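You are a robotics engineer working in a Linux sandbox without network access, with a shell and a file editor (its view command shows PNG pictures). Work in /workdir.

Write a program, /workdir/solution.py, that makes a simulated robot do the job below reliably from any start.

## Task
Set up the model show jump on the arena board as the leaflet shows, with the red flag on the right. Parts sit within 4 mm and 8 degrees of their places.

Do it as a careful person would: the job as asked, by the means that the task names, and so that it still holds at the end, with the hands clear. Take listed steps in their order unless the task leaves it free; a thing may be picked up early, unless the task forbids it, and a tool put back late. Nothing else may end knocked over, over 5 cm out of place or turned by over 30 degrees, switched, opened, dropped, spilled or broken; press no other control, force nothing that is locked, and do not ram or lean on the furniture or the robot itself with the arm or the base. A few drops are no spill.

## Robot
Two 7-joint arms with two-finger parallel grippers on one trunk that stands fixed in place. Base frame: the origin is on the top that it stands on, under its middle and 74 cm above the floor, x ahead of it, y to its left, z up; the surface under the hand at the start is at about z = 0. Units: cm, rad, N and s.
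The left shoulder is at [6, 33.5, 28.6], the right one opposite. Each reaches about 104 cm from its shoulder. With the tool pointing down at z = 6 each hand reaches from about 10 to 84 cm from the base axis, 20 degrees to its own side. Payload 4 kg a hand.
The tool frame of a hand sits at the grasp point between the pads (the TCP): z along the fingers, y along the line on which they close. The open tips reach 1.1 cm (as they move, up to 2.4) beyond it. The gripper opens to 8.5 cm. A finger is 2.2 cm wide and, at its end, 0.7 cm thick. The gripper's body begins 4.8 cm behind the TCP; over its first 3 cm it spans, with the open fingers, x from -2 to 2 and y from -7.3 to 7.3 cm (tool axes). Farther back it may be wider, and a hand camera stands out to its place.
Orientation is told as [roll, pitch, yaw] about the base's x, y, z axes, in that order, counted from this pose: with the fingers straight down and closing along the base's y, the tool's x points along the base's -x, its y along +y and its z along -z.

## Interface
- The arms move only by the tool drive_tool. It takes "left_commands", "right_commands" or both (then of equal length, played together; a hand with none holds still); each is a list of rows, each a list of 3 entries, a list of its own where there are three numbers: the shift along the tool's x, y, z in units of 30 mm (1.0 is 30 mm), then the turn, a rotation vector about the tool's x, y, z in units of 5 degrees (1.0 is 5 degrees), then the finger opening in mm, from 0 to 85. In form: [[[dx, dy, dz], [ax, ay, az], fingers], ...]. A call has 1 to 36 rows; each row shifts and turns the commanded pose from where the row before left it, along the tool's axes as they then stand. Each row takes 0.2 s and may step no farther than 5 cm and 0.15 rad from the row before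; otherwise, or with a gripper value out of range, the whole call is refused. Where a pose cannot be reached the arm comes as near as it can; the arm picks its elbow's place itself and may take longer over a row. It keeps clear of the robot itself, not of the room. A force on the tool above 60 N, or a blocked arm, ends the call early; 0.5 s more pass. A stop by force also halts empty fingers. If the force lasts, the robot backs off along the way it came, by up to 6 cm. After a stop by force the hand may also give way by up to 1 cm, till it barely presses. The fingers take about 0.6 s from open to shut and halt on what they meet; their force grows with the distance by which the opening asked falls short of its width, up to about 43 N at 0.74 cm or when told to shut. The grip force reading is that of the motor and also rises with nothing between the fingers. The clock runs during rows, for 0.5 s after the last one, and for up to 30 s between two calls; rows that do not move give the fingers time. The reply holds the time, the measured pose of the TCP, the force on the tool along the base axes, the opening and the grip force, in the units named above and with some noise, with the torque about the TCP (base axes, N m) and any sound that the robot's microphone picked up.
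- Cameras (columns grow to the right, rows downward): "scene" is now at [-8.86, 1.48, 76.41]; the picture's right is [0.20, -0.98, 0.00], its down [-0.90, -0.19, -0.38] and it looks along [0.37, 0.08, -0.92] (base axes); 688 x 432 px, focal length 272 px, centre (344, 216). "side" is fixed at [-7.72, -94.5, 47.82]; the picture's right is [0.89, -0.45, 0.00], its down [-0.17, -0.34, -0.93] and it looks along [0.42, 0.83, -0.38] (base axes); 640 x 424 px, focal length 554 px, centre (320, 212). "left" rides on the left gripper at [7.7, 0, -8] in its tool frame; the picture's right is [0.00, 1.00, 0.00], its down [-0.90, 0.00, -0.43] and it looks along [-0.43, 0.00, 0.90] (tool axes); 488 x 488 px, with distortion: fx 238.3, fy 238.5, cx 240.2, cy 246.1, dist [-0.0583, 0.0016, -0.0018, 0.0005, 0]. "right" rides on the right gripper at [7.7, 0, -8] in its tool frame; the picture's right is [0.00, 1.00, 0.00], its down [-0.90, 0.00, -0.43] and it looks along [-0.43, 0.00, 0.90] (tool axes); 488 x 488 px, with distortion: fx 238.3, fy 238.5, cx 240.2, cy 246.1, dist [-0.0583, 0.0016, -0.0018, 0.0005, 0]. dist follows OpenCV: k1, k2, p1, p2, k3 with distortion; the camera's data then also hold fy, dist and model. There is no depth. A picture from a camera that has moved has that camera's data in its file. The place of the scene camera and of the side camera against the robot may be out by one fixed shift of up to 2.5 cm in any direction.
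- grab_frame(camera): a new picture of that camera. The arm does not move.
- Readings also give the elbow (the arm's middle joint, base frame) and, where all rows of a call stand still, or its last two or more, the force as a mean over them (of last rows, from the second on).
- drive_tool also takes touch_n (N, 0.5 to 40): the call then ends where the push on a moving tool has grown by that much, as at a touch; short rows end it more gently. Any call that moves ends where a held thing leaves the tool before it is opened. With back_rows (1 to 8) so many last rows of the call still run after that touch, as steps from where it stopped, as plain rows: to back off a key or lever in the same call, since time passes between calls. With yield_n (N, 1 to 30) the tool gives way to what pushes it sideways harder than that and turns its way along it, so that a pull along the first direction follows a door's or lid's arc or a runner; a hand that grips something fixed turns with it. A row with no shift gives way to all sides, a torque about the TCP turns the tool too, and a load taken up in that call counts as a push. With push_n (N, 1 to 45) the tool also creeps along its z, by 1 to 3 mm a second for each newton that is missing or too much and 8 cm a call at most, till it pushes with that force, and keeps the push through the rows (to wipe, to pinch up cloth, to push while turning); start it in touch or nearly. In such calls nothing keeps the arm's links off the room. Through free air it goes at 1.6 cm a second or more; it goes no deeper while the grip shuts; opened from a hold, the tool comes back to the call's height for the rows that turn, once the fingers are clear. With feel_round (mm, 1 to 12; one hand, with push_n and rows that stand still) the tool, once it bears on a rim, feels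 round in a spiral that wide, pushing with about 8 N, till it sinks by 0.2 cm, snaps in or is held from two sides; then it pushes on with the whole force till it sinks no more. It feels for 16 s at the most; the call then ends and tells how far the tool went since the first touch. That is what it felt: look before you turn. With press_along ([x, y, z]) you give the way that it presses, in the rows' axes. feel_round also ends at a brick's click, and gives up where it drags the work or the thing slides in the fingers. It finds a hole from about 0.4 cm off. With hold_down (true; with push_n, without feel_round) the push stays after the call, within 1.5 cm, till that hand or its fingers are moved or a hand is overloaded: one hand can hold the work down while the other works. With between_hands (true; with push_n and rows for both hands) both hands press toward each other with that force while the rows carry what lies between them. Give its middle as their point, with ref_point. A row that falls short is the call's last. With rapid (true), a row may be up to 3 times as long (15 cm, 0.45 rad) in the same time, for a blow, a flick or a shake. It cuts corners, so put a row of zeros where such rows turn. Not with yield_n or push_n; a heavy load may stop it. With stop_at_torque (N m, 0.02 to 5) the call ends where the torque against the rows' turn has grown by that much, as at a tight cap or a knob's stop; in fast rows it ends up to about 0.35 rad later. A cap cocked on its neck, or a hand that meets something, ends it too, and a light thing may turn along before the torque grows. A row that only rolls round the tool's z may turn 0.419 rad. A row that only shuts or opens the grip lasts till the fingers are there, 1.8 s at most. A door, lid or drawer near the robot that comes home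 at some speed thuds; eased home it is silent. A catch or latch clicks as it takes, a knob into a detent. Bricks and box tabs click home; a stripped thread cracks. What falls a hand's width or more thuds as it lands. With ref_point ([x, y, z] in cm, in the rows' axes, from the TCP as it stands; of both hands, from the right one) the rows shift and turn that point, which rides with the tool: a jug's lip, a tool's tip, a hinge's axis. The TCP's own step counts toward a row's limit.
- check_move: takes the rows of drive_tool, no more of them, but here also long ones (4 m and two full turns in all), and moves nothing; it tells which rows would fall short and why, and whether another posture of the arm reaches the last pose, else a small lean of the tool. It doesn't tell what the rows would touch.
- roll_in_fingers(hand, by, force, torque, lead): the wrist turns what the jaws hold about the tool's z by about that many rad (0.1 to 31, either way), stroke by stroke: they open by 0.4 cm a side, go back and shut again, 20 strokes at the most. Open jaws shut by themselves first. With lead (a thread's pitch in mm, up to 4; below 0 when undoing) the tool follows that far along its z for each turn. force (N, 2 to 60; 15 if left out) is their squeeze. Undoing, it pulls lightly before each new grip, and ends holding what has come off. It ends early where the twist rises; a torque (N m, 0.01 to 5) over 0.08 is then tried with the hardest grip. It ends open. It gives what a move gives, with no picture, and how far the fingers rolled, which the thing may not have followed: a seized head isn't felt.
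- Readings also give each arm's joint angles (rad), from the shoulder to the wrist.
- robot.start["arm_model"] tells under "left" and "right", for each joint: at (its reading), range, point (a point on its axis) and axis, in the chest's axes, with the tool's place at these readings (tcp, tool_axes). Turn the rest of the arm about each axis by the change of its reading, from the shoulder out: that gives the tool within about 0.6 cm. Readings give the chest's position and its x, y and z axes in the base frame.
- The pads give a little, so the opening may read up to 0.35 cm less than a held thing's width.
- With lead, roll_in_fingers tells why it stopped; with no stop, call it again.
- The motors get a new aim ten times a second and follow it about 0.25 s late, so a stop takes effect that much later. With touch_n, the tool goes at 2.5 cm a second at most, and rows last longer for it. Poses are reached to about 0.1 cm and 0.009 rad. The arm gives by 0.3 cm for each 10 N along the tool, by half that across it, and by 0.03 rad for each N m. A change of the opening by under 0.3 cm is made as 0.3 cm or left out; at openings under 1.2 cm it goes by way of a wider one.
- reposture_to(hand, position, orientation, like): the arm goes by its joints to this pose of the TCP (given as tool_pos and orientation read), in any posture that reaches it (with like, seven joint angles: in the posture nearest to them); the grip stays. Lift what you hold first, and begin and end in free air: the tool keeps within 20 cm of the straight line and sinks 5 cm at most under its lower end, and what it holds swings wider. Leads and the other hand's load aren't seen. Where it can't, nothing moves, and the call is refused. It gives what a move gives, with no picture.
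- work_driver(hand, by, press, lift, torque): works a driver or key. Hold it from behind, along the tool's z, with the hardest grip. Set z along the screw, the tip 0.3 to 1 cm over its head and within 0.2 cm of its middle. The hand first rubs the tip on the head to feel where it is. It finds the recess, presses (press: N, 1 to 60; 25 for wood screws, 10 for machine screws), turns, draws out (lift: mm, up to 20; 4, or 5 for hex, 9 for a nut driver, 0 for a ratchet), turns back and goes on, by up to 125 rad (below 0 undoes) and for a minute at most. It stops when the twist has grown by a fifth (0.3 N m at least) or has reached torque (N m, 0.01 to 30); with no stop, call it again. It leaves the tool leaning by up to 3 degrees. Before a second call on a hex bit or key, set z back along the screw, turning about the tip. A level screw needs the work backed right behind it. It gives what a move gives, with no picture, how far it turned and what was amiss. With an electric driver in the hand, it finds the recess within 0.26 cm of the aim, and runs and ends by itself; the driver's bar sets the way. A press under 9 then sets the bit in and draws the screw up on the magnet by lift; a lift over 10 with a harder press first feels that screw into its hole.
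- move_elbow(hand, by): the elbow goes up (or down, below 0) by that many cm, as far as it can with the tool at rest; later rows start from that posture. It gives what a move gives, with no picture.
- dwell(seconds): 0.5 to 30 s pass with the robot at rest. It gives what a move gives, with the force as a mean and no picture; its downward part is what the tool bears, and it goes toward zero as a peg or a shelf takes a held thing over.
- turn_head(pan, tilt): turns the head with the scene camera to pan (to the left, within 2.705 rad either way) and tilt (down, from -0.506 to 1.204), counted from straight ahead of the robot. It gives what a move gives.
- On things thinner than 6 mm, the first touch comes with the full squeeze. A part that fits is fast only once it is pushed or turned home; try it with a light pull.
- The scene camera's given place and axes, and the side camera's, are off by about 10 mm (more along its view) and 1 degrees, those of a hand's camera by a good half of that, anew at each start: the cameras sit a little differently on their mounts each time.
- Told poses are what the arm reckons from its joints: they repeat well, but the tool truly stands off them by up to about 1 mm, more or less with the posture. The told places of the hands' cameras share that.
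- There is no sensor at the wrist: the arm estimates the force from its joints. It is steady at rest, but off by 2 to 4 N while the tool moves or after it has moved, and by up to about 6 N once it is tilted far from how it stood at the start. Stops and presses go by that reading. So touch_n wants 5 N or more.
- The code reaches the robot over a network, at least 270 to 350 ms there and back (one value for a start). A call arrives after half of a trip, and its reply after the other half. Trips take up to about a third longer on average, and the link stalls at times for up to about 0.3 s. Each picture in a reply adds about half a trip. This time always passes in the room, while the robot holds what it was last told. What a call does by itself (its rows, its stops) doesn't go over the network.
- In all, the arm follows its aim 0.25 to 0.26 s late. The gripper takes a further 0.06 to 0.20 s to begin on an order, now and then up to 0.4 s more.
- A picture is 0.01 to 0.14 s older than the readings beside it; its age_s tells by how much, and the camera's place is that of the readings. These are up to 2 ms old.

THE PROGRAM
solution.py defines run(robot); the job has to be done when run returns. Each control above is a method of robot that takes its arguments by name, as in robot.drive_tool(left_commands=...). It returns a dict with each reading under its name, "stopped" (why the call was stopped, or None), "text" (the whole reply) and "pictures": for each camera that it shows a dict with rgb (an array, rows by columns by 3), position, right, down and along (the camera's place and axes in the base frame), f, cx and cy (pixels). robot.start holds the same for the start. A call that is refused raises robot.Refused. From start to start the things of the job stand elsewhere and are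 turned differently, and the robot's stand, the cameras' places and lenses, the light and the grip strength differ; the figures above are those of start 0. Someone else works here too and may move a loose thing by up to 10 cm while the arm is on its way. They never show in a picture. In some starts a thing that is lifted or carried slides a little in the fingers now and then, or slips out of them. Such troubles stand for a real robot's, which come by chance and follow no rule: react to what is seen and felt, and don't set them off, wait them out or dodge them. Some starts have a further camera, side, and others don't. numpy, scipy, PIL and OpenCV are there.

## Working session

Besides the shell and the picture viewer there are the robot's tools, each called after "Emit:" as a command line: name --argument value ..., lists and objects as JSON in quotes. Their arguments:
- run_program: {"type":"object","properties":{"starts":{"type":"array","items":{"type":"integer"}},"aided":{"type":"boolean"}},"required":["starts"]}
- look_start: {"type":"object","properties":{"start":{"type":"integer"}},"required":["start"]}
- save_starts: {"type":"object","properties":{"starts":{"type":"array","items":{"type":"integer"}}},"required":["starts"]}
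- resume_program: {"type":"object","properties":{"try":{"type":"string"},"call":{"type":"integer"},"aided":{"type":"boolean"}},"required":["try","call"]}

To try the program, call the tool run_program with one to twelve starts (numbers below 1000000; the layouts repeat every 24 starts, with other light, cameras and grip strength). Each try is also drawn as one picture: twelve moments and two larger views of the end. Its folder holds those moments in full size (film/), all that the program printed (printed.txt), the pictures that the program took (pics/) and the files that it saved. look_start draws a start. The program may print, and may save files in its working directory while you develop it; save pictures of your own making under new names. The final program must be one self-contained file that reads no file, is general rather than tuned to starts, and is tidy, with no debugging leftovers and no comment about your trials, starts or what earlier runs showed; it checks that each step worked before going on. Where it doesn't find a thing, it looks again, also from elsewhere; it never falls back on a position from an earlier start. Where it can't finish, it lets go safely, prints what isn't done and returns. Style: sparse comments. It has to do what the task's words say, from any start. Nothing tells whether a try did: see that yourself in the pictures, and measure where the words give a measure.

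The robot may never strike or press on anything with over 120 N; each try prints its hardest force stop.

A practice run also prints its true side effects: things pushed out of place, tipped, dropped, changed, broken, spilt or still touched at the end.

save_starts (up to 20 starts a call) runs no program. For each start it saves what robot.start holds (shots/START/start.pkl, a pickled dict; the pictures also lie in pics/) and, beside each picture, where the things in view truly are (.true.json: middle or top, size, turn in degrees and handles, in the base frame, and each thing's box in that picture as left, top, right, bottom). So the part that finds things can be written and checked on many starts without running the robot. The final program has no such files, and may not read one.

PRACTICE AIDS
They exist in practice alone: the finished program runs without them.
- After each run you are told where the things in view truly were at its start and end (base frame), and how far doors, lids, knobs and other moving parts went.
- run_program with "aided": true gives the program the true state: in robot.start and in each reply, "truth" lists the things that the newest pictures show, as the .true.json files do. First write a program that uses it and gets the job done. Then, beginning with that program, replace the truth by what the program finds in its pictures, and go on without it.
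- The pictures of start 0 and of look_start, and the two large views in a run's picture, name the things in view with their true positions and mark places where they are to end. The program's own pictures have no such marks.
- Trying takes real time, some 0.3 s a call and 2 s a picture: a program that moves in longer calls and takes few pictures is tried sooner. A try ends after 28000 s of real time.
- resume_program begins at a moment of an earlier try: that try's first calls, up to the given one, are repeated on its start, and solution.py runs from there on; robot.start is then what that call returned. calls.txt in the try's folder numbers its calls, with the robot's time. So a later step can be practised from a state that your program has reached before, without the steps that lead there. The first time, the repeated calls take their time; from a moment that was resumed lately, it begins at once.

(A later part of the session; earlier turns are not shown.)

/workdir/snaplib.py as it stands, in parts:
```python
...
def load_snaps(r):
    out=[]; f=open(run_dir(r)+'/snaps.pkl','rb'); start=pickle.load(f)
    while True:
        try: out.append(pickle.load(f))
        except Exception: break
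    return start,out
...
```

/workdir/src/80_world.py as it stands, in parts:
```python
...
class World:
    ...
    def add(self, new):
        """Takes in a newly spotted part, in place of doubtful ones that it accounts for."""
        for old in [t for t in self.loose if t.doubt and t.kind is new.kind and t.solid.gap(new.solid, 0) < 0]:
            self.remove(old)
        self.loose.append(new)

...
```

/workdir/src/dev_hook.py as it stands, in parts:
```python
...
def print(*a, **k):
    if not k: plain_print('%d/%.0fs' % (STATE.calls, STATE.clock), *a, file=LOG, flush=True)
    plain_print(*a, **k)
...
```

```bash
cd /workdir && cat src/50_spot.py; cat h13.py t2.py fake.py fk.sh ed.py build.sh
```

```text
# ---------------------------------------------------------------- spotting things by colour and shape

def ramp(x, low, high):
    return np.clip((x - low) / (high - low), 0, 1)


def colour_maps(view, board=None):
    """How well each pixel fits each of COLOURS, judged against the bench's wood."""
    log = np.log(cv2.GaussianBlur(view.rgb, (0, 0), 0.6) + 4)
    u, v, light = log[..., 0] - log[..., 1], log[..., 2] - log[..., 1], log[..., 1]
    wood = (u > 0.08) & (u < 0.42) & (v < -0.2) & (light > 4)
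    if not wood.any():
        return np.zeros(wood.shape + (len(COLOURS),), np.float32)
    bench = wood if board is None else wood & ~silhouette(view, board)
    bench = bench if bench.sum() > 2000 else wood
    u, v = u - np.median(u[bench]), v - np.median(v[bench])
    near = [cv2.blur(cv2.blur(a.astype(np.float32), (61, 61)), (61, 61)) for a in (light * wood, wood)]
    light = light - (near[0] + 0.02 * np.median(light[wood])) / (near[1] + 0.02)
    grey = v - u
    red = ramp(u + 0.3 * v, 0.09, 0.19) * ramp(u, -0.02, 0.08)
    green = ramp(-u - v, 0.06, 0.2) * ramp(-u, 0.08, 0.18) * ramp(-light, 0, 0.2)
    blue = ramp(grey - 0.3 * light, 0.58, 0.76) * ramp(v, 0.3, 0.45)
    pale = ramp(grey + 0.25 * np.maximum(light, 0), 0.22, 0.36)
    white = pale * ramp(light, -0.5, -0.2)
    black = ramp(0.4 * ramp(grey, 0.1, 0.4) - light, 0.5, 0.8) * (1 - red) * (1 - green) * (1 - ramp(grey, 0.6, 0.8))
    wood = (1 - red) * (1 - green) * (1 - pale) * (1 - black)
    board = ramp(-cv2.GaussianBlur(u + 0.25 * v, (0, 0), 1.2), 0.015, 0.04)
    return np.dstack([red, green, blue, white, black, wood * board, wood * (1 - board), wood, 1 - wood]).astype('f')


def silhouette(view, solid):
    mask = np.zeros(view.size[::-1], np.uint8)
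    lines = place(inv(view.T), box_lines(solid)).reshape(-1, 12, 2, 3)
    t = np.linspace(0, 1, 12)[:, None, None, None]
    points = (lines[:, :, 0] * (1 - t) + lines[:, :, 1] * t).transpose(1, 0, 2, 3).reshape(len(lines), -1, 3)
    for p, uv in zip(points, view.pixels(points)):
        if (p[:, 2] > 0.5).sum() > 2:
            cv2.fillConvexPoly(mask, cv2.convexHull(np.rint(uv[p[:, 2] > 0.5]).astype(np.int32)), 1)
    return mask > 0


def agreement(view, kind, poses, colour=None):
    """For each pose, the pixels that the thing would fill, those in clear view and those of the right colour."""
    chosen = slice(None) if colour is None else kind.colours == colour
    M = (inv(view.T) @ np.reshape(poses, (-1, 4, 4))).astype('f')
    turn = M[:, :3, :3].transpose(0, 2, 1)
    p = kind.points[chosen] @ turn + M[:, None, :3, 3]
    facing = -(kind.areas[chosen] @ turn * p).sum(2)
    grazing = 0.15 * np.linalg.norm(kind.areas[chosen], axis=1) * p[..., 2]
    area = facing * (facing > grazing) * view.f[0] ** 2 / np.maximum(p[..., 2], 3) ** 3
    uv = view.pixels(p)
    u, v = np.rint(np.clip(uv, 0, view.size - 1)).astype(int).transpose(2, 0, 1)
    clear = area * (view.inside(uv) & view.clear[v, u] & (p[..., 2] > 3))
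    return area.sum(1), clear.sum(1), (clear * view.colours[v, u, kind.colours[chosen]]).sum(1)


def merit(view, kind, poses):
    batches = [agreement(view, kind, poses[i:i + 1500]) for i in range(0, len(poses), 1500)]
    whole, clear, right = np.concatenate(batches, 1)
    return right - 0.45 * clear


def turned(poses, centres, moves):
    """Each pose after each level move (dx, dy, turn about its centre)."""
    R = turns(Z, moves[:, 2])
    T = np.tile(np.eye(4), (len(poses), len(moves), 1, 1))
    T[..., :3, :3] = R @ poses[:, None, :3, :3]
    T[..., :3, 3] = np.einsum('mij,nj->nmi', R, poses[:, :3, 3] - centres) + centres[:, None] + moves * [1, 1, 0]
    return T


def best_unlike(kind, poses, merits, count, by):
    chosen = []
    for T in poses[np.argsort(-merits)[:300]]:
        if len(chosen) < count and all(unlike(kind, T, other, by) for other in chosen):
            chosen.append(T)
    return np.array(chosen)


def climb(view, kind, poses, keep, steps):
    """Slides and turns the best few unlike poses until their colours fit best."""
    poses = best_unlike(kind, poses, merit(view, kind, poses), keep, 1.5 * steps[0])
    moves = np.array(list(itertools.product((0, -1, 1), repeat=3))) * [1, 1, 1.3 / max(kind.radius, 4)]
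    for step in steps:
        tried = turned(poses, poses[:, :3, :3] @ kind.middle + poses[:, :3, 3], moves * step)
        merits = merit(view, kind, tried.reshape(-1, 4, 4)).reshape(len(poses), -1)
        poses = tried[np.arange(len(poses)), merits.argmax(1)]
    return poses, merits.max(1)


def unlike(kind, A, B, by):
    """Whether two poses put some corner of the thing farther apart than by."""
    corners = place(A, kind.corners)
    return all(np.abs(corners - place(B @ S, kind.corners)).max() > by for S in kind.alike)


def settle(view, kind, T, blocks, slack=1.0, lean=0.004, rise=0.1):
    """Fits a thing that rests near T to the picture's edges; gives its pose and how well it fits."""
    middle = place(T, kind.middle)
    scale = view.f[0] / np.linalg.norm(middle - view.eye)

    def moved(x):
        return pose(middle) @ nudge(x) @ pose(-middle) @ T

    sigma = [slack, slack, rise + 10 * lean, lean, lean, 1.5 * slack / max(kind.radius, 4)]
    reaches = np.maximum(np.array([0.7, 0.45, 0.3, 0.15, 0, 0]) * min(slack * scale, 14), [2.5, 2.5, 2, 2, 1.5, 1.5])
    fit = fit_edges([(view, kind.shape, blocks)], lambda x: [inv(view.T) @ moved(x)], sigma, reaches)
    return moved(fit.x), fit.score[0]


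def misfits(view, kind, poses, clear):
    """How badly each pose explains the picture, if faces that look the same way have one shade; weighted by size.

    Where a pose puts flowers, any shades will do, at a fixed cost.
    """
    uv = view.project(np.vstack([place(T, kind.corners) for T in poses]))
    low, high = np.clip(uv.min(0) - 4, 0, view.size - 9), np.clip(uv.max(0) + 4, 8, view.size - 1)
    step = max(np.sqrt((high - low).prod()) / (56 if kind.radius < 4 else 90), 0.4)
    grid = np.stack(np.meshgrid(*(np.arange(a, b, step) for a, b in zip(low, high))), -1)
    ways, faces = view.rays(grid), []
    for T in poses:
        hit, points, normals = (kind.solid if kind is PLANTER else kind.shape.solid).cast(place(inv(T), view.eye), ways @ T[:3, :3])
        faces.append((hit * (1 + np.abs(normals).argmax(1) + 3 * kind.colour_of(points))).reshape(grid.shape[:2]))
    used = cv2.dilate(np.any(faces, 0).astype(np.uint8), np.ones((2 * int(2.5 / step) + 1,) * 2)) > 0
    used &= view.sample(clear.astype('f'), grid) > 0.99
    if used.sum() < 40:
        return np.zeros(len(poses))
    shades, errors = np.log(view.sample(view.tone, grid)[used] + 10), []
    for face in faces:
        A = np.column_stack([cv2.GaussianBlur((face == i).astype('f'), (0, 0), 0.9 / step)[used] for i in np.union1d(face, [0])])
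        A = np.column_stack([A, A[:, :1] * (grid[used] - low) / (high - low)])
        rest = shades - A @ np.linalg.lstsq(A, shades, rcond=1e-3)[0]
        error = np.sqrt((rest ** 2).sum(1) + 0.001)
        errors.append(np.where(face[used] > 3 * COLOURS.index('other'), 0.25, error).mean())
    return np.log(errors) * min(np.sqrt(used.sum() / 900) * step, 1.5)


def differs(A, B):
    return angle(A, B) > 0.8 or apart(A, B) > 3.5


def lead_of(kind, poses, costs):
    """By how much the cheapest pose beats those that really differ from it."""
    best = poses[costs.argmin()]
    others = [cost for cost, T in zip(costs, poses) if all(differs(T, best @ S) for S in kind.alike)]
    return min(min(others, default=np.inf) - costs.min(), 1.0)


def best_fit(view, kind, poses, blocks, slack, fallen, known=None):
    """The best of some rough poses and their rivals once settled, its edges' fit, and its lead over the rivals.

    The lead that a known thing has from earlier pictures counts for the poses that agree with it.
    """
    def costs():
        earlier = [known.lead * differs(T, known.T) if known else 0 for T, _ in fits]
        sunk = [max(-0.25 - view.slop - lowest(kind.solid.at(T)), 0) for T, _ in fits]
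        return misfits(view, kind, [T for T, _ in fits], view.clear) + earlier + sunk

    lean = 0.03 if fallen and (known is None or known.rough) else 0.004
    fits = [settle(view, kind, T, blocks, slack, lean) for T in poses]
    fits += [settle(view, kind, T, blocks, 0.3, lean) for T in rivals(kind, fits[costs().argmin()][0], fallen)]
    cost = costs()
    T, edges = fits[cost.argmin()]
    return T, edges, lead_of(kind, [T for T, _ in fits], cost)


def looks_right(view, kind, T, shown, edges=0.0):
    """Whether that share of the thing is in clear view with its colours in place; well-fitting edges excuse shade."""
    (whole,), (clear,), (right,) = agreement(view, kind, T)
    needed = np.interp(edges, (0.55, 0.8), (0.66, 0.28))
    if clear < max(shown * whole, 25) or right < needed * clear:
        return False
    parts = [agreement(view, kind, T, colour) for colour in set(kind.colours)]
    return all(good[0] > min(needed, 0.4) * seen[0] - 3 - 0.01 * clear for _, seen, good in parts)


def level_poses(xs, ys, yaws):
    moves = np.array(list(itertools.product(xs, ys, yaws)), float)
    return turned(np.eye(4)[None], np.zeros((1, 3)), moves)[0]


def bench_grid(step, reach=90):
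    span = np.arange(-reach, reach + 1, step)
    grid = np.array(list(itertools.product(span, span, [0.0])))
    return grid[(np.linalg.norm(grid, axis=1) < reach) & (grid[:, 0] > -30)]


def colour_at(view, points, colour):
    """A colour's fit at points; 0 where they are out of clear view."""
    p = place(inv(view.T), points)
    uv = view.pixels(p)
    u, v = np.moveaxis(np.rint(np.clip(uv, 0, view.size - 1)).astype(int), -1, 0)
    clear = view.inside(uv) & view.clear[v, u] & (p[..., 2] > 3)
    return clear if colour is None else clear * view.colours[v, u, COLOURS.index(colour)]


def find_board(view, blocks, rise=0.1, near=None):
    """The board, anywhere or near a pose; rise is the doubt about the camera's height."""
    grid = bench_grid(2.5, 70)
    grid = grid[colour_at(view, grid + BOARD_TOP * Z, 'board') > 0.3]
    if near is not None:
        grid = grid[np.linalg.norm(grid - near[:3, 3], axis=1) < 13]
    poses = [] if near is None else [near]
    if len(grid):
        tried = np.concatenate([pose(p) @ level_poses([0], [0], rad(np.arange(0, 180, 10))) for p in grid])
        tried, merits = climb(view, BOARD, tried, 3, (1.5, 1.5, 0.8, 0.5))
        poses += list(tried[merits > 0.7 * merits.max()])
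    fits = [settle(view, BOARD, T @ S, blocks, 1.5, 0.004 + 0.008 * rise, rise) for T in poses for S in QUARTERS[::2]]
    T, score = max(fits, key=lambda fit: fit[1], default=(None, 0))
    return T if score > 0.5 else None


def fit_mount(views, boards, known=None):
    """How a camera sits off its told pose, and the board's pose, from the board as each view shows it."""
    start = flat(*boards[-1][:2, 3], 0, heading(boards[-1])) if known is None else known
    sigma = np.array([1.0] * 3 + [0.015] * 3 + ([2, 2, 0.03, 0.05] if known is None else [1e-3] * 4))
    corners = BOARD.corners[1::2]

    def poses(x):
        return [inv(view.told @ nudge(x)) @ start @ flat(*x[6:]) for view in views]

    def miss(x):
        off = [place(M, corners) - place(inv(view.T) @ T, corners) for M, view, T in zip(poses(x), views, boards)]
        return np.append(np.ravel(off) / 0.1, x / sigma)

    x = least_squares(miss, np.zeros(10), loss='soft_l1', x_scale=sigma).x
    sights = [(view, BOARD.shape, view.robot) for view in views]
    fit = fit_edges(sights, lambda more: poses(x + more), sigma, [4, 3, 2, 2, 1.5])
    x = x + fit.x
    for view in views:
        view.T = view.told @ nudge(x)
    board = start @ flat(*x[6:])
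    return nudge(x), flat(*board[:2, 3], 0, heading(board))


def best_border(view, poses, outer, inner, beyond=()):
    """The pose with the most pairs of points that have wood at the outer and none at the inner or beyond."""
    counts = []
    for batch in np.array_split(poses, len(poses) // 3000 + 1):
        a, b, *more = (p @ batch[:, :3, :3].transpose(0, 2, 1) + batch[:, None, :3, 3] for p in (outer, inner, *beyond))
        strays = sum(colour_at(view, p, 'wood') for p in [b] + more)
        counts.append((colour_at(view, a, 'wood') * colour_at(view, b, 'other') - strays).sum(1))
    counts = np.concatenate(counts)
    return poses[counts.argmax()], counts.max()


def find_house(view, near=None):
    """The house wall runs along the bench's far edge."""
    poses = level_poses([0], np.arange(30, 110, 1.0), [0])
    poses = np.concatenate([flat(0, 0, 0, rad(turn)) @ poses for turn in range(-170, -9)])
    if near is not None:
        poses = poses[np.linalg.norm(poses[:, :3, 3] - near[:3, 3], axis=1) < 8]
    line = np.outer(np.arange(-110, 111, 2.5), X)
    T, count = best_border(view, poses, line - 1.5 * Y, line + 1.5 * Y, [line + 6 * Y, line + 12 * Y])
    return T if count > 6 else None


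def find_leaflet(view, house, blocks, near=None):
    poses = house @ level_poses(np.arange(-80, 80, 1.5), np.arange(-42, -13, 1.5), rad(np.arange(-30, 31, 3)))
    if near is not None:
        poses = poses[np.linalg.norm(poses[:, :3, 3] - near[:3, 3], axis=1) < 10]
    up = LEAFLET.solid.R[0, :, 1]
    foot = np.outer(np.arange(-20, 21, 2.5), X)
    sides = [(s * 21.15 * X + t * up, s * 1.5 * X) for s in (1, -1) for t in np.arange(1, 14, 1.5)]
    outer = np.vstack([foot - 2 * Y] + [p + out for p, out in sides])
    inner = np.vstack([foot + 1.2 * up] + [p - out for p, out in sides])
    T, count = best_border(view, poses, outer, inner)
    return settle(view, LEAFLET, settle(view, LEAFLET, T, blocks, 2.5)[0], blocks, 1.0)[0] if count > 8 else None


def spot_parts(view, kinds, levels, allowed, blocks, fallen=()):
    """Parts that account for coloured patches in clear view, as (kind, pose, lead), the largest first."""
    found = []
    for colour in sorted({colour for kind in kinds for colour, _ in kind.marks}):
        mask = (view.colours[..., COLOURS.index(colour)] > 0.5) & view.clear
        _, _, stats, centres = cv2.connectedComponentsWithStats(mask.astype(np.uint8))
        for area, centre in zip(stats[1:, cv2.CC_STAT_AREA], centres[1:]):
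            ground = view.on_level(centre, 2.0)[0]
            size = area * (np.linalg.norm(ground - view.eye) / view.f[0]) ** 2
            if area < 4 or not 0.25 < size < 400 or not allowed(ground):
                continue
            for kind in kinds:
                poses = patch_poses(view, kind, colour, centre, levels(ground), kind in fallen)
                if not len(poses):
                    continue
                whole = agreement(view, kind, poses, COLOURS.index(colour))[0]
                poses = poses[(area < 1.8 * whole + 10) & (area > 0.03 * whole)]
                if len(poses):
                    keep = 10 if kind in fallen else 4
                    poses, merits = climb(view, kind, poses, keep, (1.4, 1.4, 0.7, 0.7, 0.35))
                    if kind in fallen and kind.radius > 4:
                        poses = np.concatenate([poses, propped(kind, poses[merits.argmax()], view.eye)])
                        poses, merits = climb(view, kind, poses, 6, (0.7, 0.7, 0.35))
                    if looks_right(view, kind, poses[merits.argmax()], 0.4, 0.7):
                        found.append((merits.max(), kind, poses[merits > 0.7 * merits.max()]))
    parts = []
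    for _, kind, poses in sorted(found, key=lambda f: -f[0]):
        shown = 0.8 if kind.radius < 4 else 0.45
        poses = [T for T in poses if looks_right(view, kind, T, shown, 0.7)]
        if poses:
            T, edges, lead = best_fit(view, kind, poses, blocks, 0.7, kind in fallen)
            free, busy = clutter(view, kind, T)
            sharp = edges > 0.72 and agreement(view, kind, T)[1][0] > 300
            distinct = sharp or (busy < 0.7 if kind.radius > 4 else free > 0.6 and busy < 0.16)
            if edges > 0.4 and distinct and looks_right(view, kind, T, shown, edges):
                parts.append((kind, T, lead))
                view.clear &= ~silhouette(view, kind.solid.at(T).grown(0.25))
    return parts


def clutter(view, kind, T):
    """The share of a ring round a thing that is in clear view, and the share of that which isn't bare wood."""
    solid = kind.solid.at(T)
    ring = silhouette(view, solid.grown(1.3)) & ~silhouette(view, solid.grown(0.5))
    clear = ring & view.clear
    return clear.sum() / max(ring.sum(), 1), view.colours[clear, COLOURS.index('other')].sum() / max(clear.sum(), 1)


def rivals(kind, T, fallen):
    """Poses that fill nearly the same outline."""
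    if kind in POLE.values():
        return [T @ pose(x * X) for x in (-7, 7)]
    if kind in STANDARD.values() and T[2, 2] > 0.9:
        return [T @ flat(0, 0, 0, turn) for turn in rad([30, -30])]
    pivot = pose(kind.middle * np.eye(3)[kind.long])
    pivot[2, 3] = kind.shape.solid.corners()[..., 2].max() / 2
    poses = [T]
    for R in Rotation.create_group('O').as_matrix():
        F = T @ pivot @ pose(R=R) @ inv(pivot)
        rests = any(rest[2] @ F[2, :3] > 0.9 for rest in (kind.rests if fallen else UPRIGHT))
        if abs(R[kind.long, kind.long]) > 0.9 and rests and all(angle(F, other @ S) > 0.1 for other in poses for S in kind.alike):
            poses.append(shifted(F, (lowest(kind.solid.at(T)) - lowest(kind.solid.at(F))) * Z))
    return poses[1:]


def patch_poses(view, kind, colour, pixel, levels, fallen):
    """Poses that would put one of a kind's marks at a pixel."""
    poses = [np.zeros((0, 4, 4))]
    yaws = np.arange(0, 2 * np.pi, min(0.39, 1.4 / kind.radius))
    for mark in (np.array(at, float) for c, at in kind.marks if c == colour):
        for R, level in itertools.product(kind.rests if fallen else UPRIGHT,
                                          levels + kind.levels if fallen else kind.levels or levels):
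            T = kind.resting(R, level)
            at = place(T, mark)
            T = shifted(T, view.on_level(pixel, at[2])[0] - at)
            poses.append(turned(T[None], place(T, mark)[None], np.outer(yaws, Z))[0])
    return np.concatenate(poses)
from snaplib import *
# usage: h13.py run x y z half idx... -> crops round a point, with the things believed after that picture
d=sys.argv[1]; d=int(d) if d.isdigit() else d; p=np.array([float(a) for a in sys.argv[2:5]]); half=float(sys.argv[5]); idx=[int(a) for a in sys.argv[6:]]
start,S=load_snaps(d); ims=[]
for i in idx:
    job,arm,v=restore(start,S[i])
    nx=S[min(i+1,len(S)-1)]
    items=[(KINDS[k].shape,T,(0,0,255) if dd else (0,255,255)) for k,T,e,dd in nx['loose'] if np.linalg.norm(T[:3,3]-p)<half+8]
    im=overlay(v,items,centre=v.project(p),half=half*v.f[0]/np.linalg.norm(p-v.eye),size=400)
    cv2.putText(im,'%d call %d'%(i,S[i]['call']),(4,14),0,.5,(0,0,255)); ims.append(im)
sheet(ims,4)
from fake import *
from collections import Counter
ims=[]
for n in map(int,sys.argv[1:]):
    f,job=test(n); w=job.world; ims.append(job_view(job,k=6,c=(25,0),size=600))
    slots=next(filter(None,([s for s in st if not s.filled] for st in w.steps)),None)
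    if not slots: continue
    print([s.name for s in slots],[a.tool[:3,3] for a in job.arms],[a.load for a in job.arms])
    for t in w.loose:
        if t.kind is not slots[0].kind: continue
        print(t.T[:3,3],np.degrees(heading(t.T)).round())
        for arm in job.arms:
            sp=job.space(arm,t,parked=True); C=Counter(); ok=[]
            for g in grasps(t.kind,t.T):
                if stretch(arm.kin,g.tool)>9: C['reach']+=1; continue
                poses = [backed_off(g.tool, by) for by in (0, 1.5, 3.5, 6, BACK_OFF)]
                own=t.kind.solid.at(g.hold); H=swept(hand_solid(g.width+0.8),poses)
                if (finger_solid(g.width + 0.3) + HAND_BODY).gap(own, 0.1) < 0.1: C['own']+=1
                elif swept(own, lift_poses(g.tool)).gap(sp.column, 0) < -0.6: C['loadcol']+=1
                elif H.gap(sp.column,0)<0: C['col']+=1
                elif hand_gap(sp,poses,g.width+0.8,g.width)<=0.15: C['things']+=1
                elif taking(sp,t.kind,g) is None: C['posture']+=1
                else: ok.append((round(np.degrees(np.arccos(-g.tool[2,2]))),g.width))
            print('  ',arm.name,dict(C),sorted(set(ok)))
sheet(ims,3)
"""Kinematic stand-in: tests planning and routes with the true layout."""
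from truthlib import *
import truthlib, devlib
SM=pickle.load(open('/workdir/startmounts.pkl','rb'))
class Fake:
    class Refused(Exception): pass
    def __init__(s,n):
        s.start,s.tr=load_start(n); s.kin=kin_of(s.start); s.st={k:v for k,v in s.start.items() if k!='pictures'}
        s.T={h:tool_of(s.st,h) for h in HANDS}; s.clock=0; s.nrep=0; s.job=None; s.minroom=9
    def put(s,h,T,q):
        s.T[h]=T; s.st[h+'_tool_pos']=T[:3,3].tolist(); s.st[h+'_orientation']=Rotation.from_matrix(T[:3,:3]@DOWN).as_euler('xyz').tolist(); s.st[h+'_joint angles']=q.tolist()
    def drive_tool(s,**kw):
        h='left' if 'left_commands' in kw else 'right'; rows=kw[h+'_commands']; assert 1<=len(rows)<=36
        T=s.T[h]; P=[]
        for d,a,g in rows:
            assert np.linalg.norm(d)*3<=5.0 and np.linalg.norm(a)*rad(5)<=0.15,(d,a)
            T=T@pose(np.array(d)*3,spin(np.array(a)*rad(5))); P.append(T)
        q=s.kin[h].follow(np.array(s.st[h+'_joint angles']),P); r=s.kin[h].room(q).min(); s.minroom=min(s.minroom,r)
        s.put(h,T,q[-1]); s.clock+=0.2*len(rows)+0.9
        s.st[h+'_grip_width']=max(g/10,s.width.get(h,0)); s.st['stopped']=None
        return s.st
    width={}
    def reposture_to(s,hand,position,orientation,like):
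        s.clock+=1+np.abs(np.array(like)-s.st[hand+'_joint angles']).max()/0.33; s.nrep+=1
        s.put(hand,pose(position,Rotation.from_euler('xyz',orientation).as_matrix()@DOWN),np.array(like)); return s.st
def layout(f,n):
    things={}
    for c in f.tr:
        for t in f.tr[c]:
            if 'centre' in t and kind_of(t['name']): things[(t['name'],tuple(np.round(t['centre'],0)))]=t
    return [(kind_of(t['name']),true_pose(t)) for t in things.values()]
def make(n):
    f=Fake(n); f.width={}; job=Job(f); w=job.world
    for k,T in layout(f,n):
        if k is BOARD: w.board=T
        else:
            if k not in POLE.values() and k not in STANDARD.values(): T[2,3]=0
            w.loose.append(Thing(k,T,0.1))
    v=View(f.start['pictures']['scene'],SM[n,'scene']); v.robot=robot_solids(f.start,f.kin,'scene').grown(0.6)
    w.see_room(v); job.overview=v
    job.margin=1.2
    for a in job.arms: job.choose_rest(a)
    return f,job
def carry(f,job,plan,log):
    arm,tool=plan.arm,plan.grasp.tool; w=job.world
    job.use(arm); arm.opening=max(plan.opening,5)
    arm.travel(backed_off(tool),job.space(arm),[tool]+lift_poses(tool))
    f.width[arm.name]=plan.grasp.width; job.study=lambda a,t,h: h; job.take(plan)
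    g=plan.goal; t=g.T@plan.turn@inv(arm.hold)
    arm.travel(shifted(t,g.hover*Z),job.space(arm),[t]); arm.move(t)
    kind=arm.load.kind; arm.width=plan.grasp.width
    job.let_go(arm); f.width[arm.name]=0
    if g.kind: g.filled=True
    else: w.loose.append(Thing(kind,g.T@plan.turn,0.1))
def test(n,verbose=False):
    f,job=make(n); w=job.world; log=[]; t00=time.time()
    job.busy=job.arms[0]
    for a in job.arms: job.park(a)
    log.append('rest %s'%[a.rest.T[:2,3].round() for a in job.arms][1])
    for it in range(40):
        slots=next(filter(None,([s for s in st if not s.filled] for st in w.steps)),None)
        if slots is None: break
        t0=time.time()
        try:
            plan=job.choose([t for t in w.loose if t.kind is slots[0].kind],slots)
            tilt=np.degrees(np.arccos(-plan.grasp.tool[2,2]))
            tag='%s%s:%s%.0f'%(plan.thing.kind.name.split()[-1][:4],'' if plan.goal.kind else '>STAGE',plan.arm.name[0],tilt)+('(c%.1f)'%plan.cost if plan.cost>3 else '')
            log.append(tag); r0=f.nrep
            carry(f,job,plan,log)
            if f.nrep>r0: log[-1]+='*'
            if time.time()-t0>6: log[-1]+='[%.0fs]'%(time.time()-t0)
        except Trouble as e:
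            log.append('TROUBLE %s'%e); break
    print(n,'done' if slots is None else 'FAIL','sim %.0f cpu %.0f room %.2f'%(f.clock,time.time()-t00,f.minroom),' '.join(log),flush=True)
    return f,job
if __name__=='__main__':
    for n in (map(int,sys.argv[1:]) if sys.argv[1:] else range(24)): test(n)
export OMP_NUM_THREADS=1 OPENBLAS_NUM_THREADS=1; (timeout 570 python fake.py 0 1 2 3 4 5 6 7 8 9 10 11 > v/f1.txt 2>&1 &  timeout 570 python fake.py 12 13 14 15 16 17 18 19 20 21 22 23 > v/f2.txt 2>&1; wait); cat v/f1.txt v/f2.txt

def sub(p,a,b,n=1):
    p='/workdir/src/'+[f for f in __import__('os').listdir('/workdir/src') if f.startswith(p)][0]
    s=open(p).read(); assert a in s,(p,a); open(p,'w').write(s.replace(a,b) if n==0 else s.replace(a,b,n))
def cut(p,a,b,new):
    p='/workdir/src/'+[f for f in __import__('os').listdir('/workdir/src') if f.startswith(p)][0]
    s=open(p).read(); i=s.index(a); j=s.index(b,i+1) if b else len(s); open(p,'w').write(s[:i]+new+s[j:])
#!/bin/sh
# build.sh [dev]
cd /workdir; cat src/[0-9]*.py > solution.py
[ "$1" = dev ] && cat src/dev_hook.py >> solution.py
[ -n "$2" ] && cat "$2" >> solution.py
python -m py_compile solution.py && wc -l solution.py
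```

```bash
cd /workdir && python sm.py 020_start5 | cut -c1-170 | tail -60
```

```text
      115/330s ('planter', '[ 27.32 -26.44   0.17] y158.9 t1.6', 'up 1.00', [0.6800000071525574, 0.8799999952316284, 0.8600000143051147], 'lead 1.00') (0
117/334s planter l w6.0 t0> 0.2 looks5 g0.54/238 [0.13 0.03] | low 0.73 
135/381s planter l w6.0 t0>STAGE -0.5 g0.79/165 | low 0.65 
      153/424s ('planter', '[37.95 -7.51  1.06] y179.8 t89.5', 'up 0.01', [0.8500000238418579, 0.949999988079071, 0.8399999737739563], 'lead 1.00') (0.7s
155/432s planter l w6.0 t37>STAGE 5.8 g0.91/243 !161/453s[2.618, -5.76] | stopped in row 23 (left hand): the held thing left the tool; the commanded pose is now the measu
    161/453s Trying again: the planter slipped out of the fingers.
      174/488s ('planter', '[ 47.56 -16.     0.93] y99.7 t86.2', 'up 0.07', [0.75, 0.7699999809265137, 0.8199999928474426], 'lead 1.00') (0.8s)
    174/488s Trying again: no way to take the planter.
183/530s red flag r w2.09 t0>STAGE -0.6 looks5 | low 0.72 MOVED 0.86 12.0
    207/603s Trying again: no way to take the planter.
    217/637s Trying again: no way to take the planter.
    224/676s Trying again: no way to take the planter.
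    228/700s Trying again: no way to take the planter.
    234/733s Trying again: no way to take the planter.
    240/767s Trying again: no way to take the planter.
250/810s planter r w6.0 t0>STAGE 0.8 looks21 g0.59/159 | low 0.74 
      268/859s ('planter', '[58.12 -8.28  1.1 ] y-0.8 t88.9', 'up -0.02', [0.7099999785423279, 0.800000011920929, 0.8700000047683716], 'lead 0.75') (0.9s
270/871s planter r w6.0 t53>STAGE 4.8 g0.39/186 | low 0.48 
284/911s planter r w6.0 t0> -0.0 g0.70/245 [-0.01 0.07] | low 0.67 
303/962s short standard l w1.4 t0> -0.5 [0.11 0.07] | low 0.98 
320/1000s short standard l w1.4 t0> -0.2 | low 1.00 
    326/1016s Trying again: the short standard slipped out of the fingers.
      336/1040s ('short standard', '[39.2  54.92  0.71] y-65.1 t11.2', 'up 0.98', [0.75, 0.6899999976158142, 0.6600000262260437], 'lead 1.00') (1.7s)
342/1062s short standard l w1.4 t0> -0.1 looks5 g0.72/178 [-0.00 0.08] | low 0.54 
360/1105s tall standard l w1.4 t0> -0.5 g0.97/183 [0.06 0.05] | low 0.75 
377/1146s tall standard l w1.4 t0> -0.1 g0.82/173 | low 1.00 
    383/1165s Trying again: the tall standard slipped out of the fingers.
      393/1188s ('tall standard', '[44.17 34.07  1.11] y-134.7 t89.7', 'up -0.01', [0.8500000238418579, 0.9200000166893005, 0.8600000143051147], 'lead 1.0
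395/1195s tall standard l w1.4 t37> 2.1 g0.96/178 [0.13 0.03] | low 0.59 
412/1236s cup l w4.29 t0> -0.5 g0.72/161 [0.00 0.11] | low 0.50 
434/1291s cup l w4.29 t0> -0.5 g0.64/157 | low 1.00 
    440/1309s Trying again: the cup slipped out of the fingers.
      451/1336s ('cup', '[47.26  3.69  0.08] y58.3 t1.1', 'up 1.00', [0.8100000023841858, 0.7799999713897705, 0.7699999809265137], 'lead 0.19') (2.1s)
      453/1342s ('cup', '[47.27  3.69  0.08] y58.4 t0.5', 'up 1.00', [0.8199999928474426, 0.7699999809265137, 0.7699999809265137, 0.8399999737739563], 'le
      455/1354s ('cup', '[47.27  3.69  0.07] y58.4 t0.6', 'up 1.00', [0.8199999928474426, 0.7799999713897705, 0.7699999809265137, 0.8399999737739563, 0.64
457/1364s cup l w4.29 t0> -0.5 g0.68/155 [-0.18 0.06] | low 0.68 
474/1402s cup l w4.29 t12> 0.5 g0.76/155 | low 1.00 
    480/1418s Trying again: the cup slipped out of the fingers.
      488/1436s ('cup', '[  9.52 -14.61   1.65] y102.6 t1.4', 'up -1.00', [0.8600000143051147, 0.7400000095367432, 0.8500000238418579], 'lead 0.85') (2.4s
490/1444s cup l w2.18 t0> 0.8 g0.49/175 [-0.17 0.09] | low 0.68 
507/1490s cup l w4.29 t53>STAGE 3.2 g0.92/159 !513/1513s4.712, -3.665] | stopped in row 28 (left hand): the held thing left the tool; the commanded pose is now the measur
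    513/1513s Trying again: the cup slipped out of the fingers.
      524/1541s ('cup', '[31.24 -5.71  0.05] y171.8 t1.1', 'up 1.00', [0.8199999928474426, 0.7900000214576721, 0.7799999713897705], 'lead 0.16') (2.6s)
      526/1548s ('cup', '[31.25 -5.68  0.09] y171.8 t0.3', 'up 1.00', [0.800000011920929, 0.8100000023841858, 0.7799999713897705, 0.7400000095367432], 'le
      529/1570s ('cup', '[31.25 -5.68  0.08] y171.8 t1.1', 'up 1.00', [0.8199999928474426, 0.800000011920929, 0.7599999904632568, 0.7400000095367432, 0.56
532/1586s cup l w4.29 t0> -0.3 g0.64/190 [0.04 0.06] | low 0.59 
549/1628s red pole l w1.2 t24> 2.0 g0.85/236 | low 1.00 
    555/1644s Trying again: the red pole slipped out of the fingers.
      565/1671s ('red pole', '[35.82 51.15  0.64] y109.9 t3.7', 'up 1.00', [0.7599999904632568, 0.7699999809265137, 0.8999999761581421], 'lead 0.34') (1.4
      568/1683s ('red pole', '[35.81 51.18  0.63] y109.9 t11.1', 'up 0.98', [0.75, 0.800000011920929, 0.8899999856948853, 0.8799999952316284], 'lead 0.49'
    568/1683s Trying again: no way to take the red pole.
    571/1699s Trying again: no way to take the red pole.
    573/1711s Trying again: no way to take the red pole.
    575/1719s Trying again: no way to take the red pole.
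    577/1726s Trying again: no way to take the red pole.
    579/1733s Trying again: no way to take the red pole.
    581/1746s Trying again: no way to take the red pole.
    583/1758s Stopping: no way to take the red pole.
    584/1767s Not done: the red pole, the blue pole, the red flag, the white flag.
    584/1767s sim 1767 s, real 1543 s, 197 pictures
```

```bash
cd /workdir && export OMP_NUM_THREADS=1 && grep "PIC" runs/020_start5/log.txt | awk -F/ '$1>555 && $1<575' && python h13.py runs/020_start5 35.8 51.2 0.6 18 183 184 185 186
```

```text
557/1648s PIC 184 left inspect>look_at>look_from
559/1654s PIC 185 left search>look_at>look_from
561/1658s PIC 186 left find>examine>look_from
563/1662s PIC 187 left find>examine>look_from
565/1671s PIC 188 left find>examine>look_from
568/1683s PIC 189 left find>examine>look_from
571/1699s PIC 190 left search>look_at>look_from
573/1711s PIC 191 left search>look_at>look_from
```

```bash
cd /workdir && export OMP_NUM_THREADS=1 && python h13.py runs/020_start5 35.8 51.2 0.6 18 186 187 188 189
```

```text
(no output)
```

View /workdir/v/a.png

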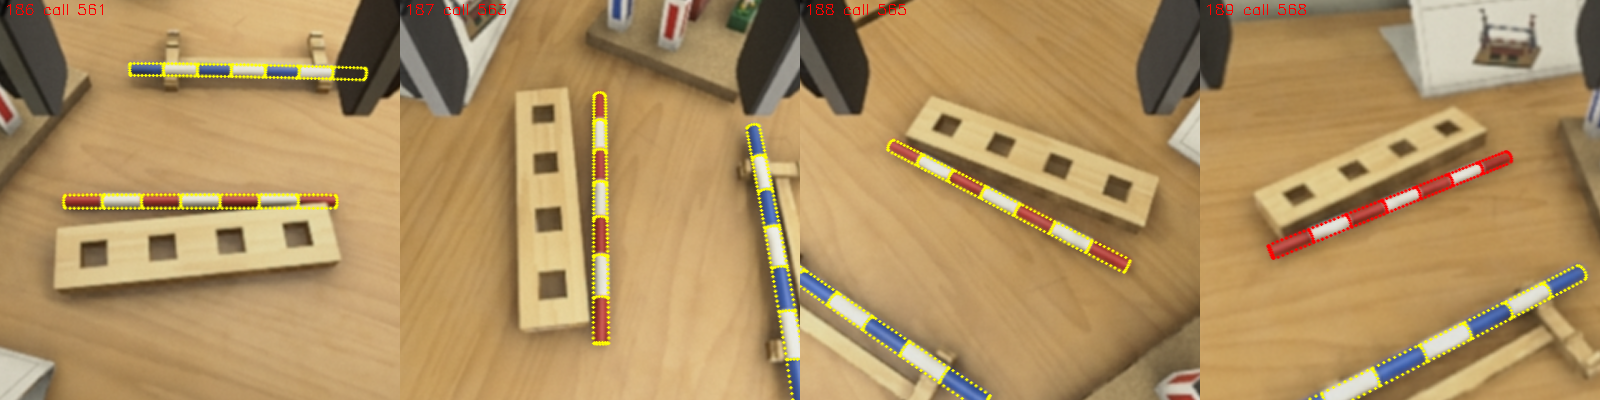

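```bash
cd /workdir && for d in runs/0*; do [ -f $d/log.txt ] && echo "$d drops $(grep -c 'left the tool' $d/log.txt) hook $(grep -c ' DROP ' $d/log.txt) parts $(grep -c 'study$' $d/log.txt) slides $(python sm.py ${d#runs/} 2>/dev/null | grep -c MOVED)"; done; grep -v "drive\|repos\|PIC" runs/020_start5/log.txt | awk -F/ '$1>=174 && $1<=250' | cut -c1-260 | head -40
```

```text
runs/009_start16 drops 0 hook 0 parts 0 slides 0
runs/010_start16 drops 0 hook 0 parts 0 slides 1
runs/011_start1 drops 1 hook 0 parts 0 slides 10
runs/011_start16 drops 0 hook 0 parts 0 slides 5
runs/013_start16 drops 0 hook 0 parts 0 slides 1
runs/014_start24 drops 0 hook 0 parts 15 slides 0
runs/014_start26 drops 0 hook 0 parts 0 slides 0
runs/014_start28 drops 0 hook 0 parts 15 slides 0
runs/018_start26 drops 1 hook 0 parts 17 slides 1
runs/018_start36 drops 0 hook 0 parts 16 slides 0
runs/018_start39 drops 0 hook 0 parts 16 slides 0
runs/018_start47 drops 0 hook 0 parts 17 slides 0
runs/019_start1 drops 0 hook 5 parts 14 slides 1
runs/020_start3 drops 1 hook 2 parts 37 slides 8
runs/020_start5 drops 2 hook 6 parts 23 slides 1
174/488s triangulate ('planter', '[ 47.56 -16.     0.93] y99.7 t86.2', 'up 0.07', [0.75, 0.7699999809265137, 0.8199999928474426], 'lead 1.00') (0.8s)
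174/488s Trying again: no way to take the planter.
176/496s observe ('lack', ['red flag'], [('cup', '[49.7   1.41 -0.13] y-104.6 t0.0', 0.16, 1.0), ('cup', '[47.94  8.49 -0.06] y-93.3 t0.1', 0.17, 1.0), ('white flag', '[60.74 -2.56 -0.01] y-14.0 t0.0', 0.16, 0.73), ('red flag', '[ 47.17 -17.8   -0.07] y93.0 t0
176/496s choose ('planter', '[ 47.64 -16.01   0.94] y99.3 t86.2', 'right', 'w', 6.0, '[ 48.92 -15.8    2.4 ] y9.3 t0.2', 'STAGE', 'cost 1.6') (4.1s)
179/516s observe ('lack', ['planter'], [('cup', '[49.41  1.63 -0.17] y-104.4 t0.0', 0.17, 1.0), ('red flag', '[ 47.17 -17.8   -0.07] y93.0 t0.1', 0.11, 'DOUBT'), ('planter', '[ 47.64 -16.01   0.94] y99.3 t86.2', 0.3, 'DOUBT'), ('red flag', '[ 43.94 -18.66  -0.
181/521s observe ('lack', [], [('white flag', '[60.75 -2.57 -0.01] y-14.4 t0.0', 0.16, 1.0), ('red flag', '[ 47.17 -17.8   -0.07] y93.0 t0.1', 0.11, 'DOUBT'), ('planter', '[ 47.65 -15.95   0.92] y99.2 t86.3', 0.19, 1.0)]) (1.7s)
181/521s choose ('red flag', '[ 43.94 -18.66  -0.03] y21.7 t0.0', 'right', 'w', 2.09, '[ 43.94 -18.66   2.67] y21.7 t0.0', 'STAGE', 'cost 0.1') (4.0s)
183/530s observe ('lack', [], [('cup', '[49.47  1.62 -0.17] y-105.4 t0.0', 0.28, 1.0), ('red flag', '[ 47.17 -17.8   -0.07] y93.0 t0.1', 0.11, 'DOUBT'), ('cup', '[ 38.34 -25.07  -0.13] y-112.4 t0.1', 0.27, 1.0), ('planter', '[ 47.6  -15.96   0.91] y99.3 t86.3'
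183/530s choose ('red flag', '[ 43.98 -18.61  -0.02] y-156.2 t0.0', 'right', 'w', 2.09, '[ 43.98 -18.61   2.68] y23.8 t0.0', 'STAGE', 'cost -0.6') (4.1s)
190/550s see_load ('score 0.72', 'moved', [-0.86, 0.03, -0.64], [-0.0, 11.1, -0.0]) (0.1s)
192/554s see_load ('score 0.82', 'moved', [0.22, 0.05, 0.2], [-0.0, 12.0, 0.0]) (0.1s)
197/563s observe ('lack', [], [('cup', '[49.4   1.52 -0.19] y-104.0 t0.0', 0.11, 1.0), ('cup', '[47.8   8.65 -0.15] y-93.5 t0.1', 0.17, 1.0), ('red flag', '[ 47.17 -17.8   -0.07] y93.0 t0.1', 0.11, 'DOUBT'), ('red flag', '[42.83 -6.09 -0.  ] y-177.6 t0.0', 0.1
197/563s choose ('red flag', '[42.83 -6.09 -0.  ] y-177.6 t0.0', 'right', 'w', 2.09, '[42.83 -6.09  2.69] y2.4 t0.0', 'STAGE', 'cost 0.3') (4.4s)
199/572s observe ('lack', [], [('cup', '[49.48  1.5  -0.16] y-105.0 t0.0', 0.1, 1.0), ('cup', '[47.85  8.66 -0.21] y-94.1 t0.1', 0.14, 1.0), ('red flag', '[ 47.17 -17.8   -0.07] y93.0 t0.1', 0.11, 'DOUBT'), ('cup', '[ 38.38 -25.16  -0.13] y-112.5 t0.1', 0.25, 
199/572s choose ('red flag', '[42.84 -6.07 -0.  ] y177.8 t0.0', 'right', 'w', 2.09, '[42.84 -6.07  2.69] y-2.2 t0.0', 'STAGE', 'cost -0.4') (4.4s)
205/594s observe ('lack', [], [('red flag', '[ 47.17 -17.8   -0.07] y93.0 t0.1', 0.11, 'DOUBT'), ('cup', '[ 38.51 -25.15  -0.13] y-111.9 t0.1', 0.28, 1.0), ('red flag', '[42.99 -6.25  0.01] y-178.6 t0.0', 0.19, 0.15)]) (2.2s)
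205/594s choose ('red flag', '[42.99 -6.25  0.01] y-178.6 t0.0', 'right', 'w', 2.09, '[42.99 -6.25  2.71] y-178.6 t0.0', 'STAGE', 'cost 0.1') (4.6s)
207/603s observe ('lack', ['red flag'], [('cup', '[48.13  8.65 -0.21] y-94.3 t0.1', 0.19, 1.0), ('red flag', '[ 47.17 -17.8   -0.07] y93.0 t0.1', 0.11, 'DOUBT'), ('red flag', '[42.99 -6.25  0.01] y-178.6 t0.0', 0.3, 'DOUBT')]) (1.3s)
207/603s Trying again: no way to take the planter.
210/618s observe ('lack', [], [('red flag', '[ 47.17 -17.8   -0.07] y93.0 t0.1', 0.11, 'DOUBT'), ('cup', '[ 38.41 -25.01  -0.14] y-112.7 t0.1', 0.2, 1.0), ('red flag', '[42.96 -5.94  0.  ] y-75.1 t0.0', 0.27, 0.03)]) (1.5s)
210/618s choose ('red flag', '[42.96 -5.94  0.  ] y-75.1 t0.0', 'right', 'w', 2.09, '[42.96 -5.94  2.7 ] y-75.1 t0.0', 'STAGE', 'cost 0.1') (4.3s)
212/627s observe ('lack', ['planter', 'red flag'], [('white flag', '[60.82 -2.65  0.03] y-13.7 t0.0', 0.33, 1.0), ('red flag', '[ 47.17 -17.8   -0.07] y93.0 t0.1', 0.11, 'DOUBT'), ('planter', '[ 47.6  -15.96   0.91] y99.3 t86.3', 0.09, 'DOUBT'), ('red flag', '
217/637s observe ('lack', ['red flag'], [('white flag', '[60.8  -2.59  0.03] y-16.6 t0.0', 0.33, 1.0), ('red flag', '[ 47.17 -17.8   -0.07] y93.0 t0.1', 0.11, 'DOUBT'), ('cup', '[ 38.51 -24.98  -0.12] y-112.9 t0.1', 0.16, 1.0), ('red flag', '[42.96 -5.94  0.  
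217/637s Trying again: no way to take the planter.
220/653s observe ('lack', [], [('cup', '[47.95  8.55 -0.22] y-94.1 t0.1', 0.19, 1.0), ('white flag', '[60.72 -2.61  0.02] y-15.4 t0.0', 0.23, 1.0), ('red flag', '[ 47.17 -17.8   -0.07] y93.0 t0.1', 0.11, 'DOUBT'), ('red flag', '[42.66 -6.13  0.01] y-176.9 t0.0
220/653s choose ('red flag', '[42.66 -6.13  0.01] y-176.9 t0.0', 'right', 'w', 2.09, '[42.66 -6.13  2.71] y3.1 t0.0', 'STAGE', 'cost 0.5') (4.4s)
222/665s observe ('lack', [], [('cup', '[49.51  1.49 -0.13] y-104.5 t0.0', 0.1, 1.0), ('cup', '[47.86  8.73 -0.25] y-94.4 t0.1', 0.14, 1.0), ('red flag', '[ 47.17 -17.8   -0.07] y93.0 t0.1', 0.11, 'DOUBT'), ('red flag', '[42.84 -6.07  0.02] y-179.0 t0.0', 0.1,
222/665s choose ('red flag', '[42.84 -6.07  0.02] y-179.0 t0.0', 'right', 'w', 2.09, '[42.84 -6.07  2.71] y1.0 t0.0', 'STAGE', 'cost -0.4') (4.3s)
224/676s observe ('lack', ['red flag'], [('cup', '[47.95  8.49 -0.23] y-93.6 t0.1', 0.16, 1.0), ('white flag', '[60.78 -2.62  0.02] y-14.6 t0.0', 0.22, 1.0), ('red flag', '[ 47.17 -17.8   -0.07] y93.0 t0.1', 0.11, 'DOUBT'), ('red flag', '[42.84 -6.07  0.02] y-
224/676s Trying again: no way to take the planter.
226/688s observe ('lack', [], [('red flag', '[ 47.17 -17.8   -0.07] y93.0 t0.1', 0.11, 'DOUBT'), ('cup', '[ 38.38 -24.94  -0.13] y-112.7 t0.1', 0.2, 1.0), ('red flag', '[42.72 -5.85  0.01] y-80.0 t0.0', 0.27, 0.07)]) (1.5s)
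226/688s choose ('red flag', '[42.72 -5.85  0.01] y-80.0 t0.0', 'right', 'w', 2.09, '[42.72 -5.85  2.7 ] y100.0 t0.0', 'STAGE', 'cost 0.4') (4.2s)
228/700s observe ('lack', ['red flag'], [('cup', '[49.55  1.43 -0.08] y-105.1 t0.1', 0.11, 1.0), ('cup', '[47.97  8.57 -0.18] y-94.3 t0.1', 0.11, 1.0), ('white flag', '[60.74 -2.61  0.05] y-15.8 t0.0', 0.24, 0.87), ('red flag', '[ 47.17 -17.8   -0.07] y93.0 t0
228/700s Trying again: no way to take the planter.
230/709s observe ('lack', [], [('white flag', '[60.73 -2.61  0.05] y-15.9 t0.0', 0.23, 1.0), ('red flag', '[ 47.17 -17.8   -0.07] y93.0 t0.1', 0.11, 'DOUBT'), ('cup', '[ 38.41 -25.11  -0.14] y-111.8 t0.1', 0.24, 1.0), ('red flag', '[42.66 -6.13  0.01] y-179.8 
230/709s choose ('red flag', '[42.66 -6.13  0.01] y-179.8 t0.0', 'right', 'w', 2.09, '[42.66 -6.13  2.71] y0.2 t0.0', 'STAGE', 'cost 0.5') (4.4s)
232/720s observe ('lack', [], [('cup', '[49.52  1.45 -0.07] y-104.4 t0.1', 0.1, 1.0), ('red flag', '[ 47.17 -17.8   -0.07] y93.0 t0.1', 0.11, 'DOUBT'), ('cup', '[ 38.39 -25.17  -0.13] y-112.1 t0.1', 0.24, 1.0), ('planter', '[ 47.56 -16.05   0.96] y99.5 t86.3',
232/720s choose ('planter', '[ 47.56 -16.05   0.96] y99.5 t86.3', 'right', 'w', 6.0, '[ 48.84 -15.84   2.42] y-170.5 t0.2', 'STAGE', 'cost 1.7') (3.9s)
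234/733s observe ('lack', ['red flag'], [('red flag', '[ 47.17 -17.8   -0.07] y93.0 t0.1', 0.11, 'DOUBT'), ('cup', '[ 38.43 -25.02  -0.14] y-112.4 t0.1', 0.12, 1.0), ('planter', '[ 47.5  -15.98   0.93] y99.3 t86.3', 0.1, 1.0), ('red flag', '[42.87 -6.1  -0.01]
234/733s Trying again: no way to take the planter.
```

```bash
cd /workdir && python - <<'E'
import json,glob
seen={}
for f in sorted(glob.glob('shots/*/pics/*scene.true.json'))[:30]:
    d=json.load(open(f)); d=d if isinstance(d,list) else d.get('things',d)
    for t in d:
        seen.setdefault(t['name'],set()).add(str(t.get('size')))
for k,v in seen.items(): print(k,list(v)[:3])
E
cat truthlib.py | head -50
```

```text
arena board ['[33.0, 18.0, 1.8]']
short standard ['[2.0, 2.0, 12.2]']
jump cup ['[4.3, 2.2, 1.6]']
red striped pole ['[24.5, 1.2, 1.2]']
tall standard ['[2.0, 2.0, 16.2]']
blue striped pole ['[24.5, 1.2, 1.2]']
brick wall ['[18.0, 2.2, 5.0]']
flower planter ['[6.0, 2.2, 3.1]']
white flag ['[4.0, 2.1, 6.0]']
red flag ['[4.0, 2.1, 6.0]']
from devlib import *
from scipy.optimize import least_squares
def kind_of(n):
    return {'arena board':BOARD,'short standard':STANDARD['short'],'tall standard':STANDARD['tall'],'jump cup':CUP,'red striped pole':POLE['short'],'blue striped pole':POLE['tall'],'brick wall':WALL,'flower planter':PLANTER,'white flag':FLAG[-1],'red flag':FLAG[1]}.get(n)
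def true_pose(t):
    k=kind_of(t['name'])
    return flat(*t['centre'],rad(t['yaw']))@pose(-k.middle)
def robot_solids(st,kin,cam):
    out=[TRUNK]
    for h in HANDS:
        T=tool_of(st,h); w=st[h+'_grip_width']
        out+=[kin[h].base]
        out+=[(finger_solid(w)+PALM).at(T)] if h==cam else [hand_solid(w).at(T),kin[h].links(np.array(st[h+'_joint angles']))]
    return join(out)
def kin_of(d):
    chest=pose(d['chest position'],np.array(d['chest axes']).T)
    return {h:Kinematics(d['arm_model'][h],chest) for h in HANDS}
def load_start(s):
    d=pickle.load(open(f'/workdir/shots/{s}/start.pkl','rb')); tr={}
    for c in ('scene','left','right','side'):
        f=glob.glob(f'/workdir/shots/{s}/pics/*{c}*.true.json')
        j=json.load(open(f[0])); tr[c]=j if isinstance(j,list) else j.get('things',j)
    return d,tr
```

```bash
cd /workdir && export OMP_NUM_THREADS=1 && grep "PIC" runs/020_start5/log.txt | awk -F/ '$1>=174 && $1<=212' | awk '{printf "%s:%s:%s ", $1,$3,$5}'; echo; python - <<'E'
from snaplib import *
start,S=load_snaps('runs/020_start5')
for i,sn in enumerate(S):
    if 174<=sn['call']<=212:
        print(i,sn['call'],[(t['name'],t['centre'],t.get('yaw'),t.get('tilt')) for t in sn['truth'] or [] if 'red flag' in t['name']])
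E
```

```text
174/488s:49:find>examine>look_from 176/496s:50:search>look_at>look_from 179/516s:51:_run_code><module>>approach 181/521s:52:search>look_at>look_from 183/530s:53:_run_code><module>>approach 187/544s:54:<module>>take>study 190/550s:55:_run_code><module>>put_down 192/554s:56:_run_code><module>>put_down 197/563s:57:_run_code><module>>put_down 199/572s:58:_run_code><module>>approach 205/594s:59:approach>look_at>look_from 207/603s:60:_run_code><module>>approach 210/618s:61:search>look_at>look_from 212/627s:62:_run_code><module>>approach 
49 174 [('red flag', [41.8, -19.6, 1.2], -155.0, 68)]
50 176 [('red flag', [41.8, -19.6, 1.2], -155.0, 68)]
51 179 [('red flag', [41.8, -19.6, 1.2], -155.0, 68)]
52 181 [('red flag', [41.8, -19.6, 1.2], -155.0, 68)]
53 183 [('red flag', [41.8, -19.6, 1.2], -155.0, 68)]
54 187 [('red flag', [41.8, -19.6, 1.2], -157.0, 68)]
55 190 [('red flag', [40.6, -6.0, 5.2], 180.0, 68)]
56 192 [('red flag', [41.6, -6.0, 4.8], 180.0, 57)]
57 197 [('red flag', [40.5, -6.1, 1.2], -180.0, 68)]
58 199 [('red flag', [40.5, -6.1, 1.2], -180.0, 68)]
59 205 [('red flag', [40.5, -6.1, 1.2], -180.0, 68)]
60 207 [('red flag', [40.5, -6.1, 1.2], -180.0, 68)]
61 210 [('red flag', [40.5, -6.1, 1.2], -180.0, 68)]
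62 212 [('red flag', [40.5, -6.1, 1.2], -180.0, 68)]
```

```bash
cd /workdir && export OMP_NUM_THREADS=1 && python h13.py runs/020_start5 43 -18 1 6 49 50 52 53 && cp v/a.png v/b.png && python h13.py runs/020_start5 41.5 -6 1 6 57 58 59 61 && python -c "
import cv2,numpy as np
cv2.imwrite('v/a.png',np.vstack([cv2.imread('v/b.png'),cv2.imread('v/a.png')]))"
```

```text
(no output)
```

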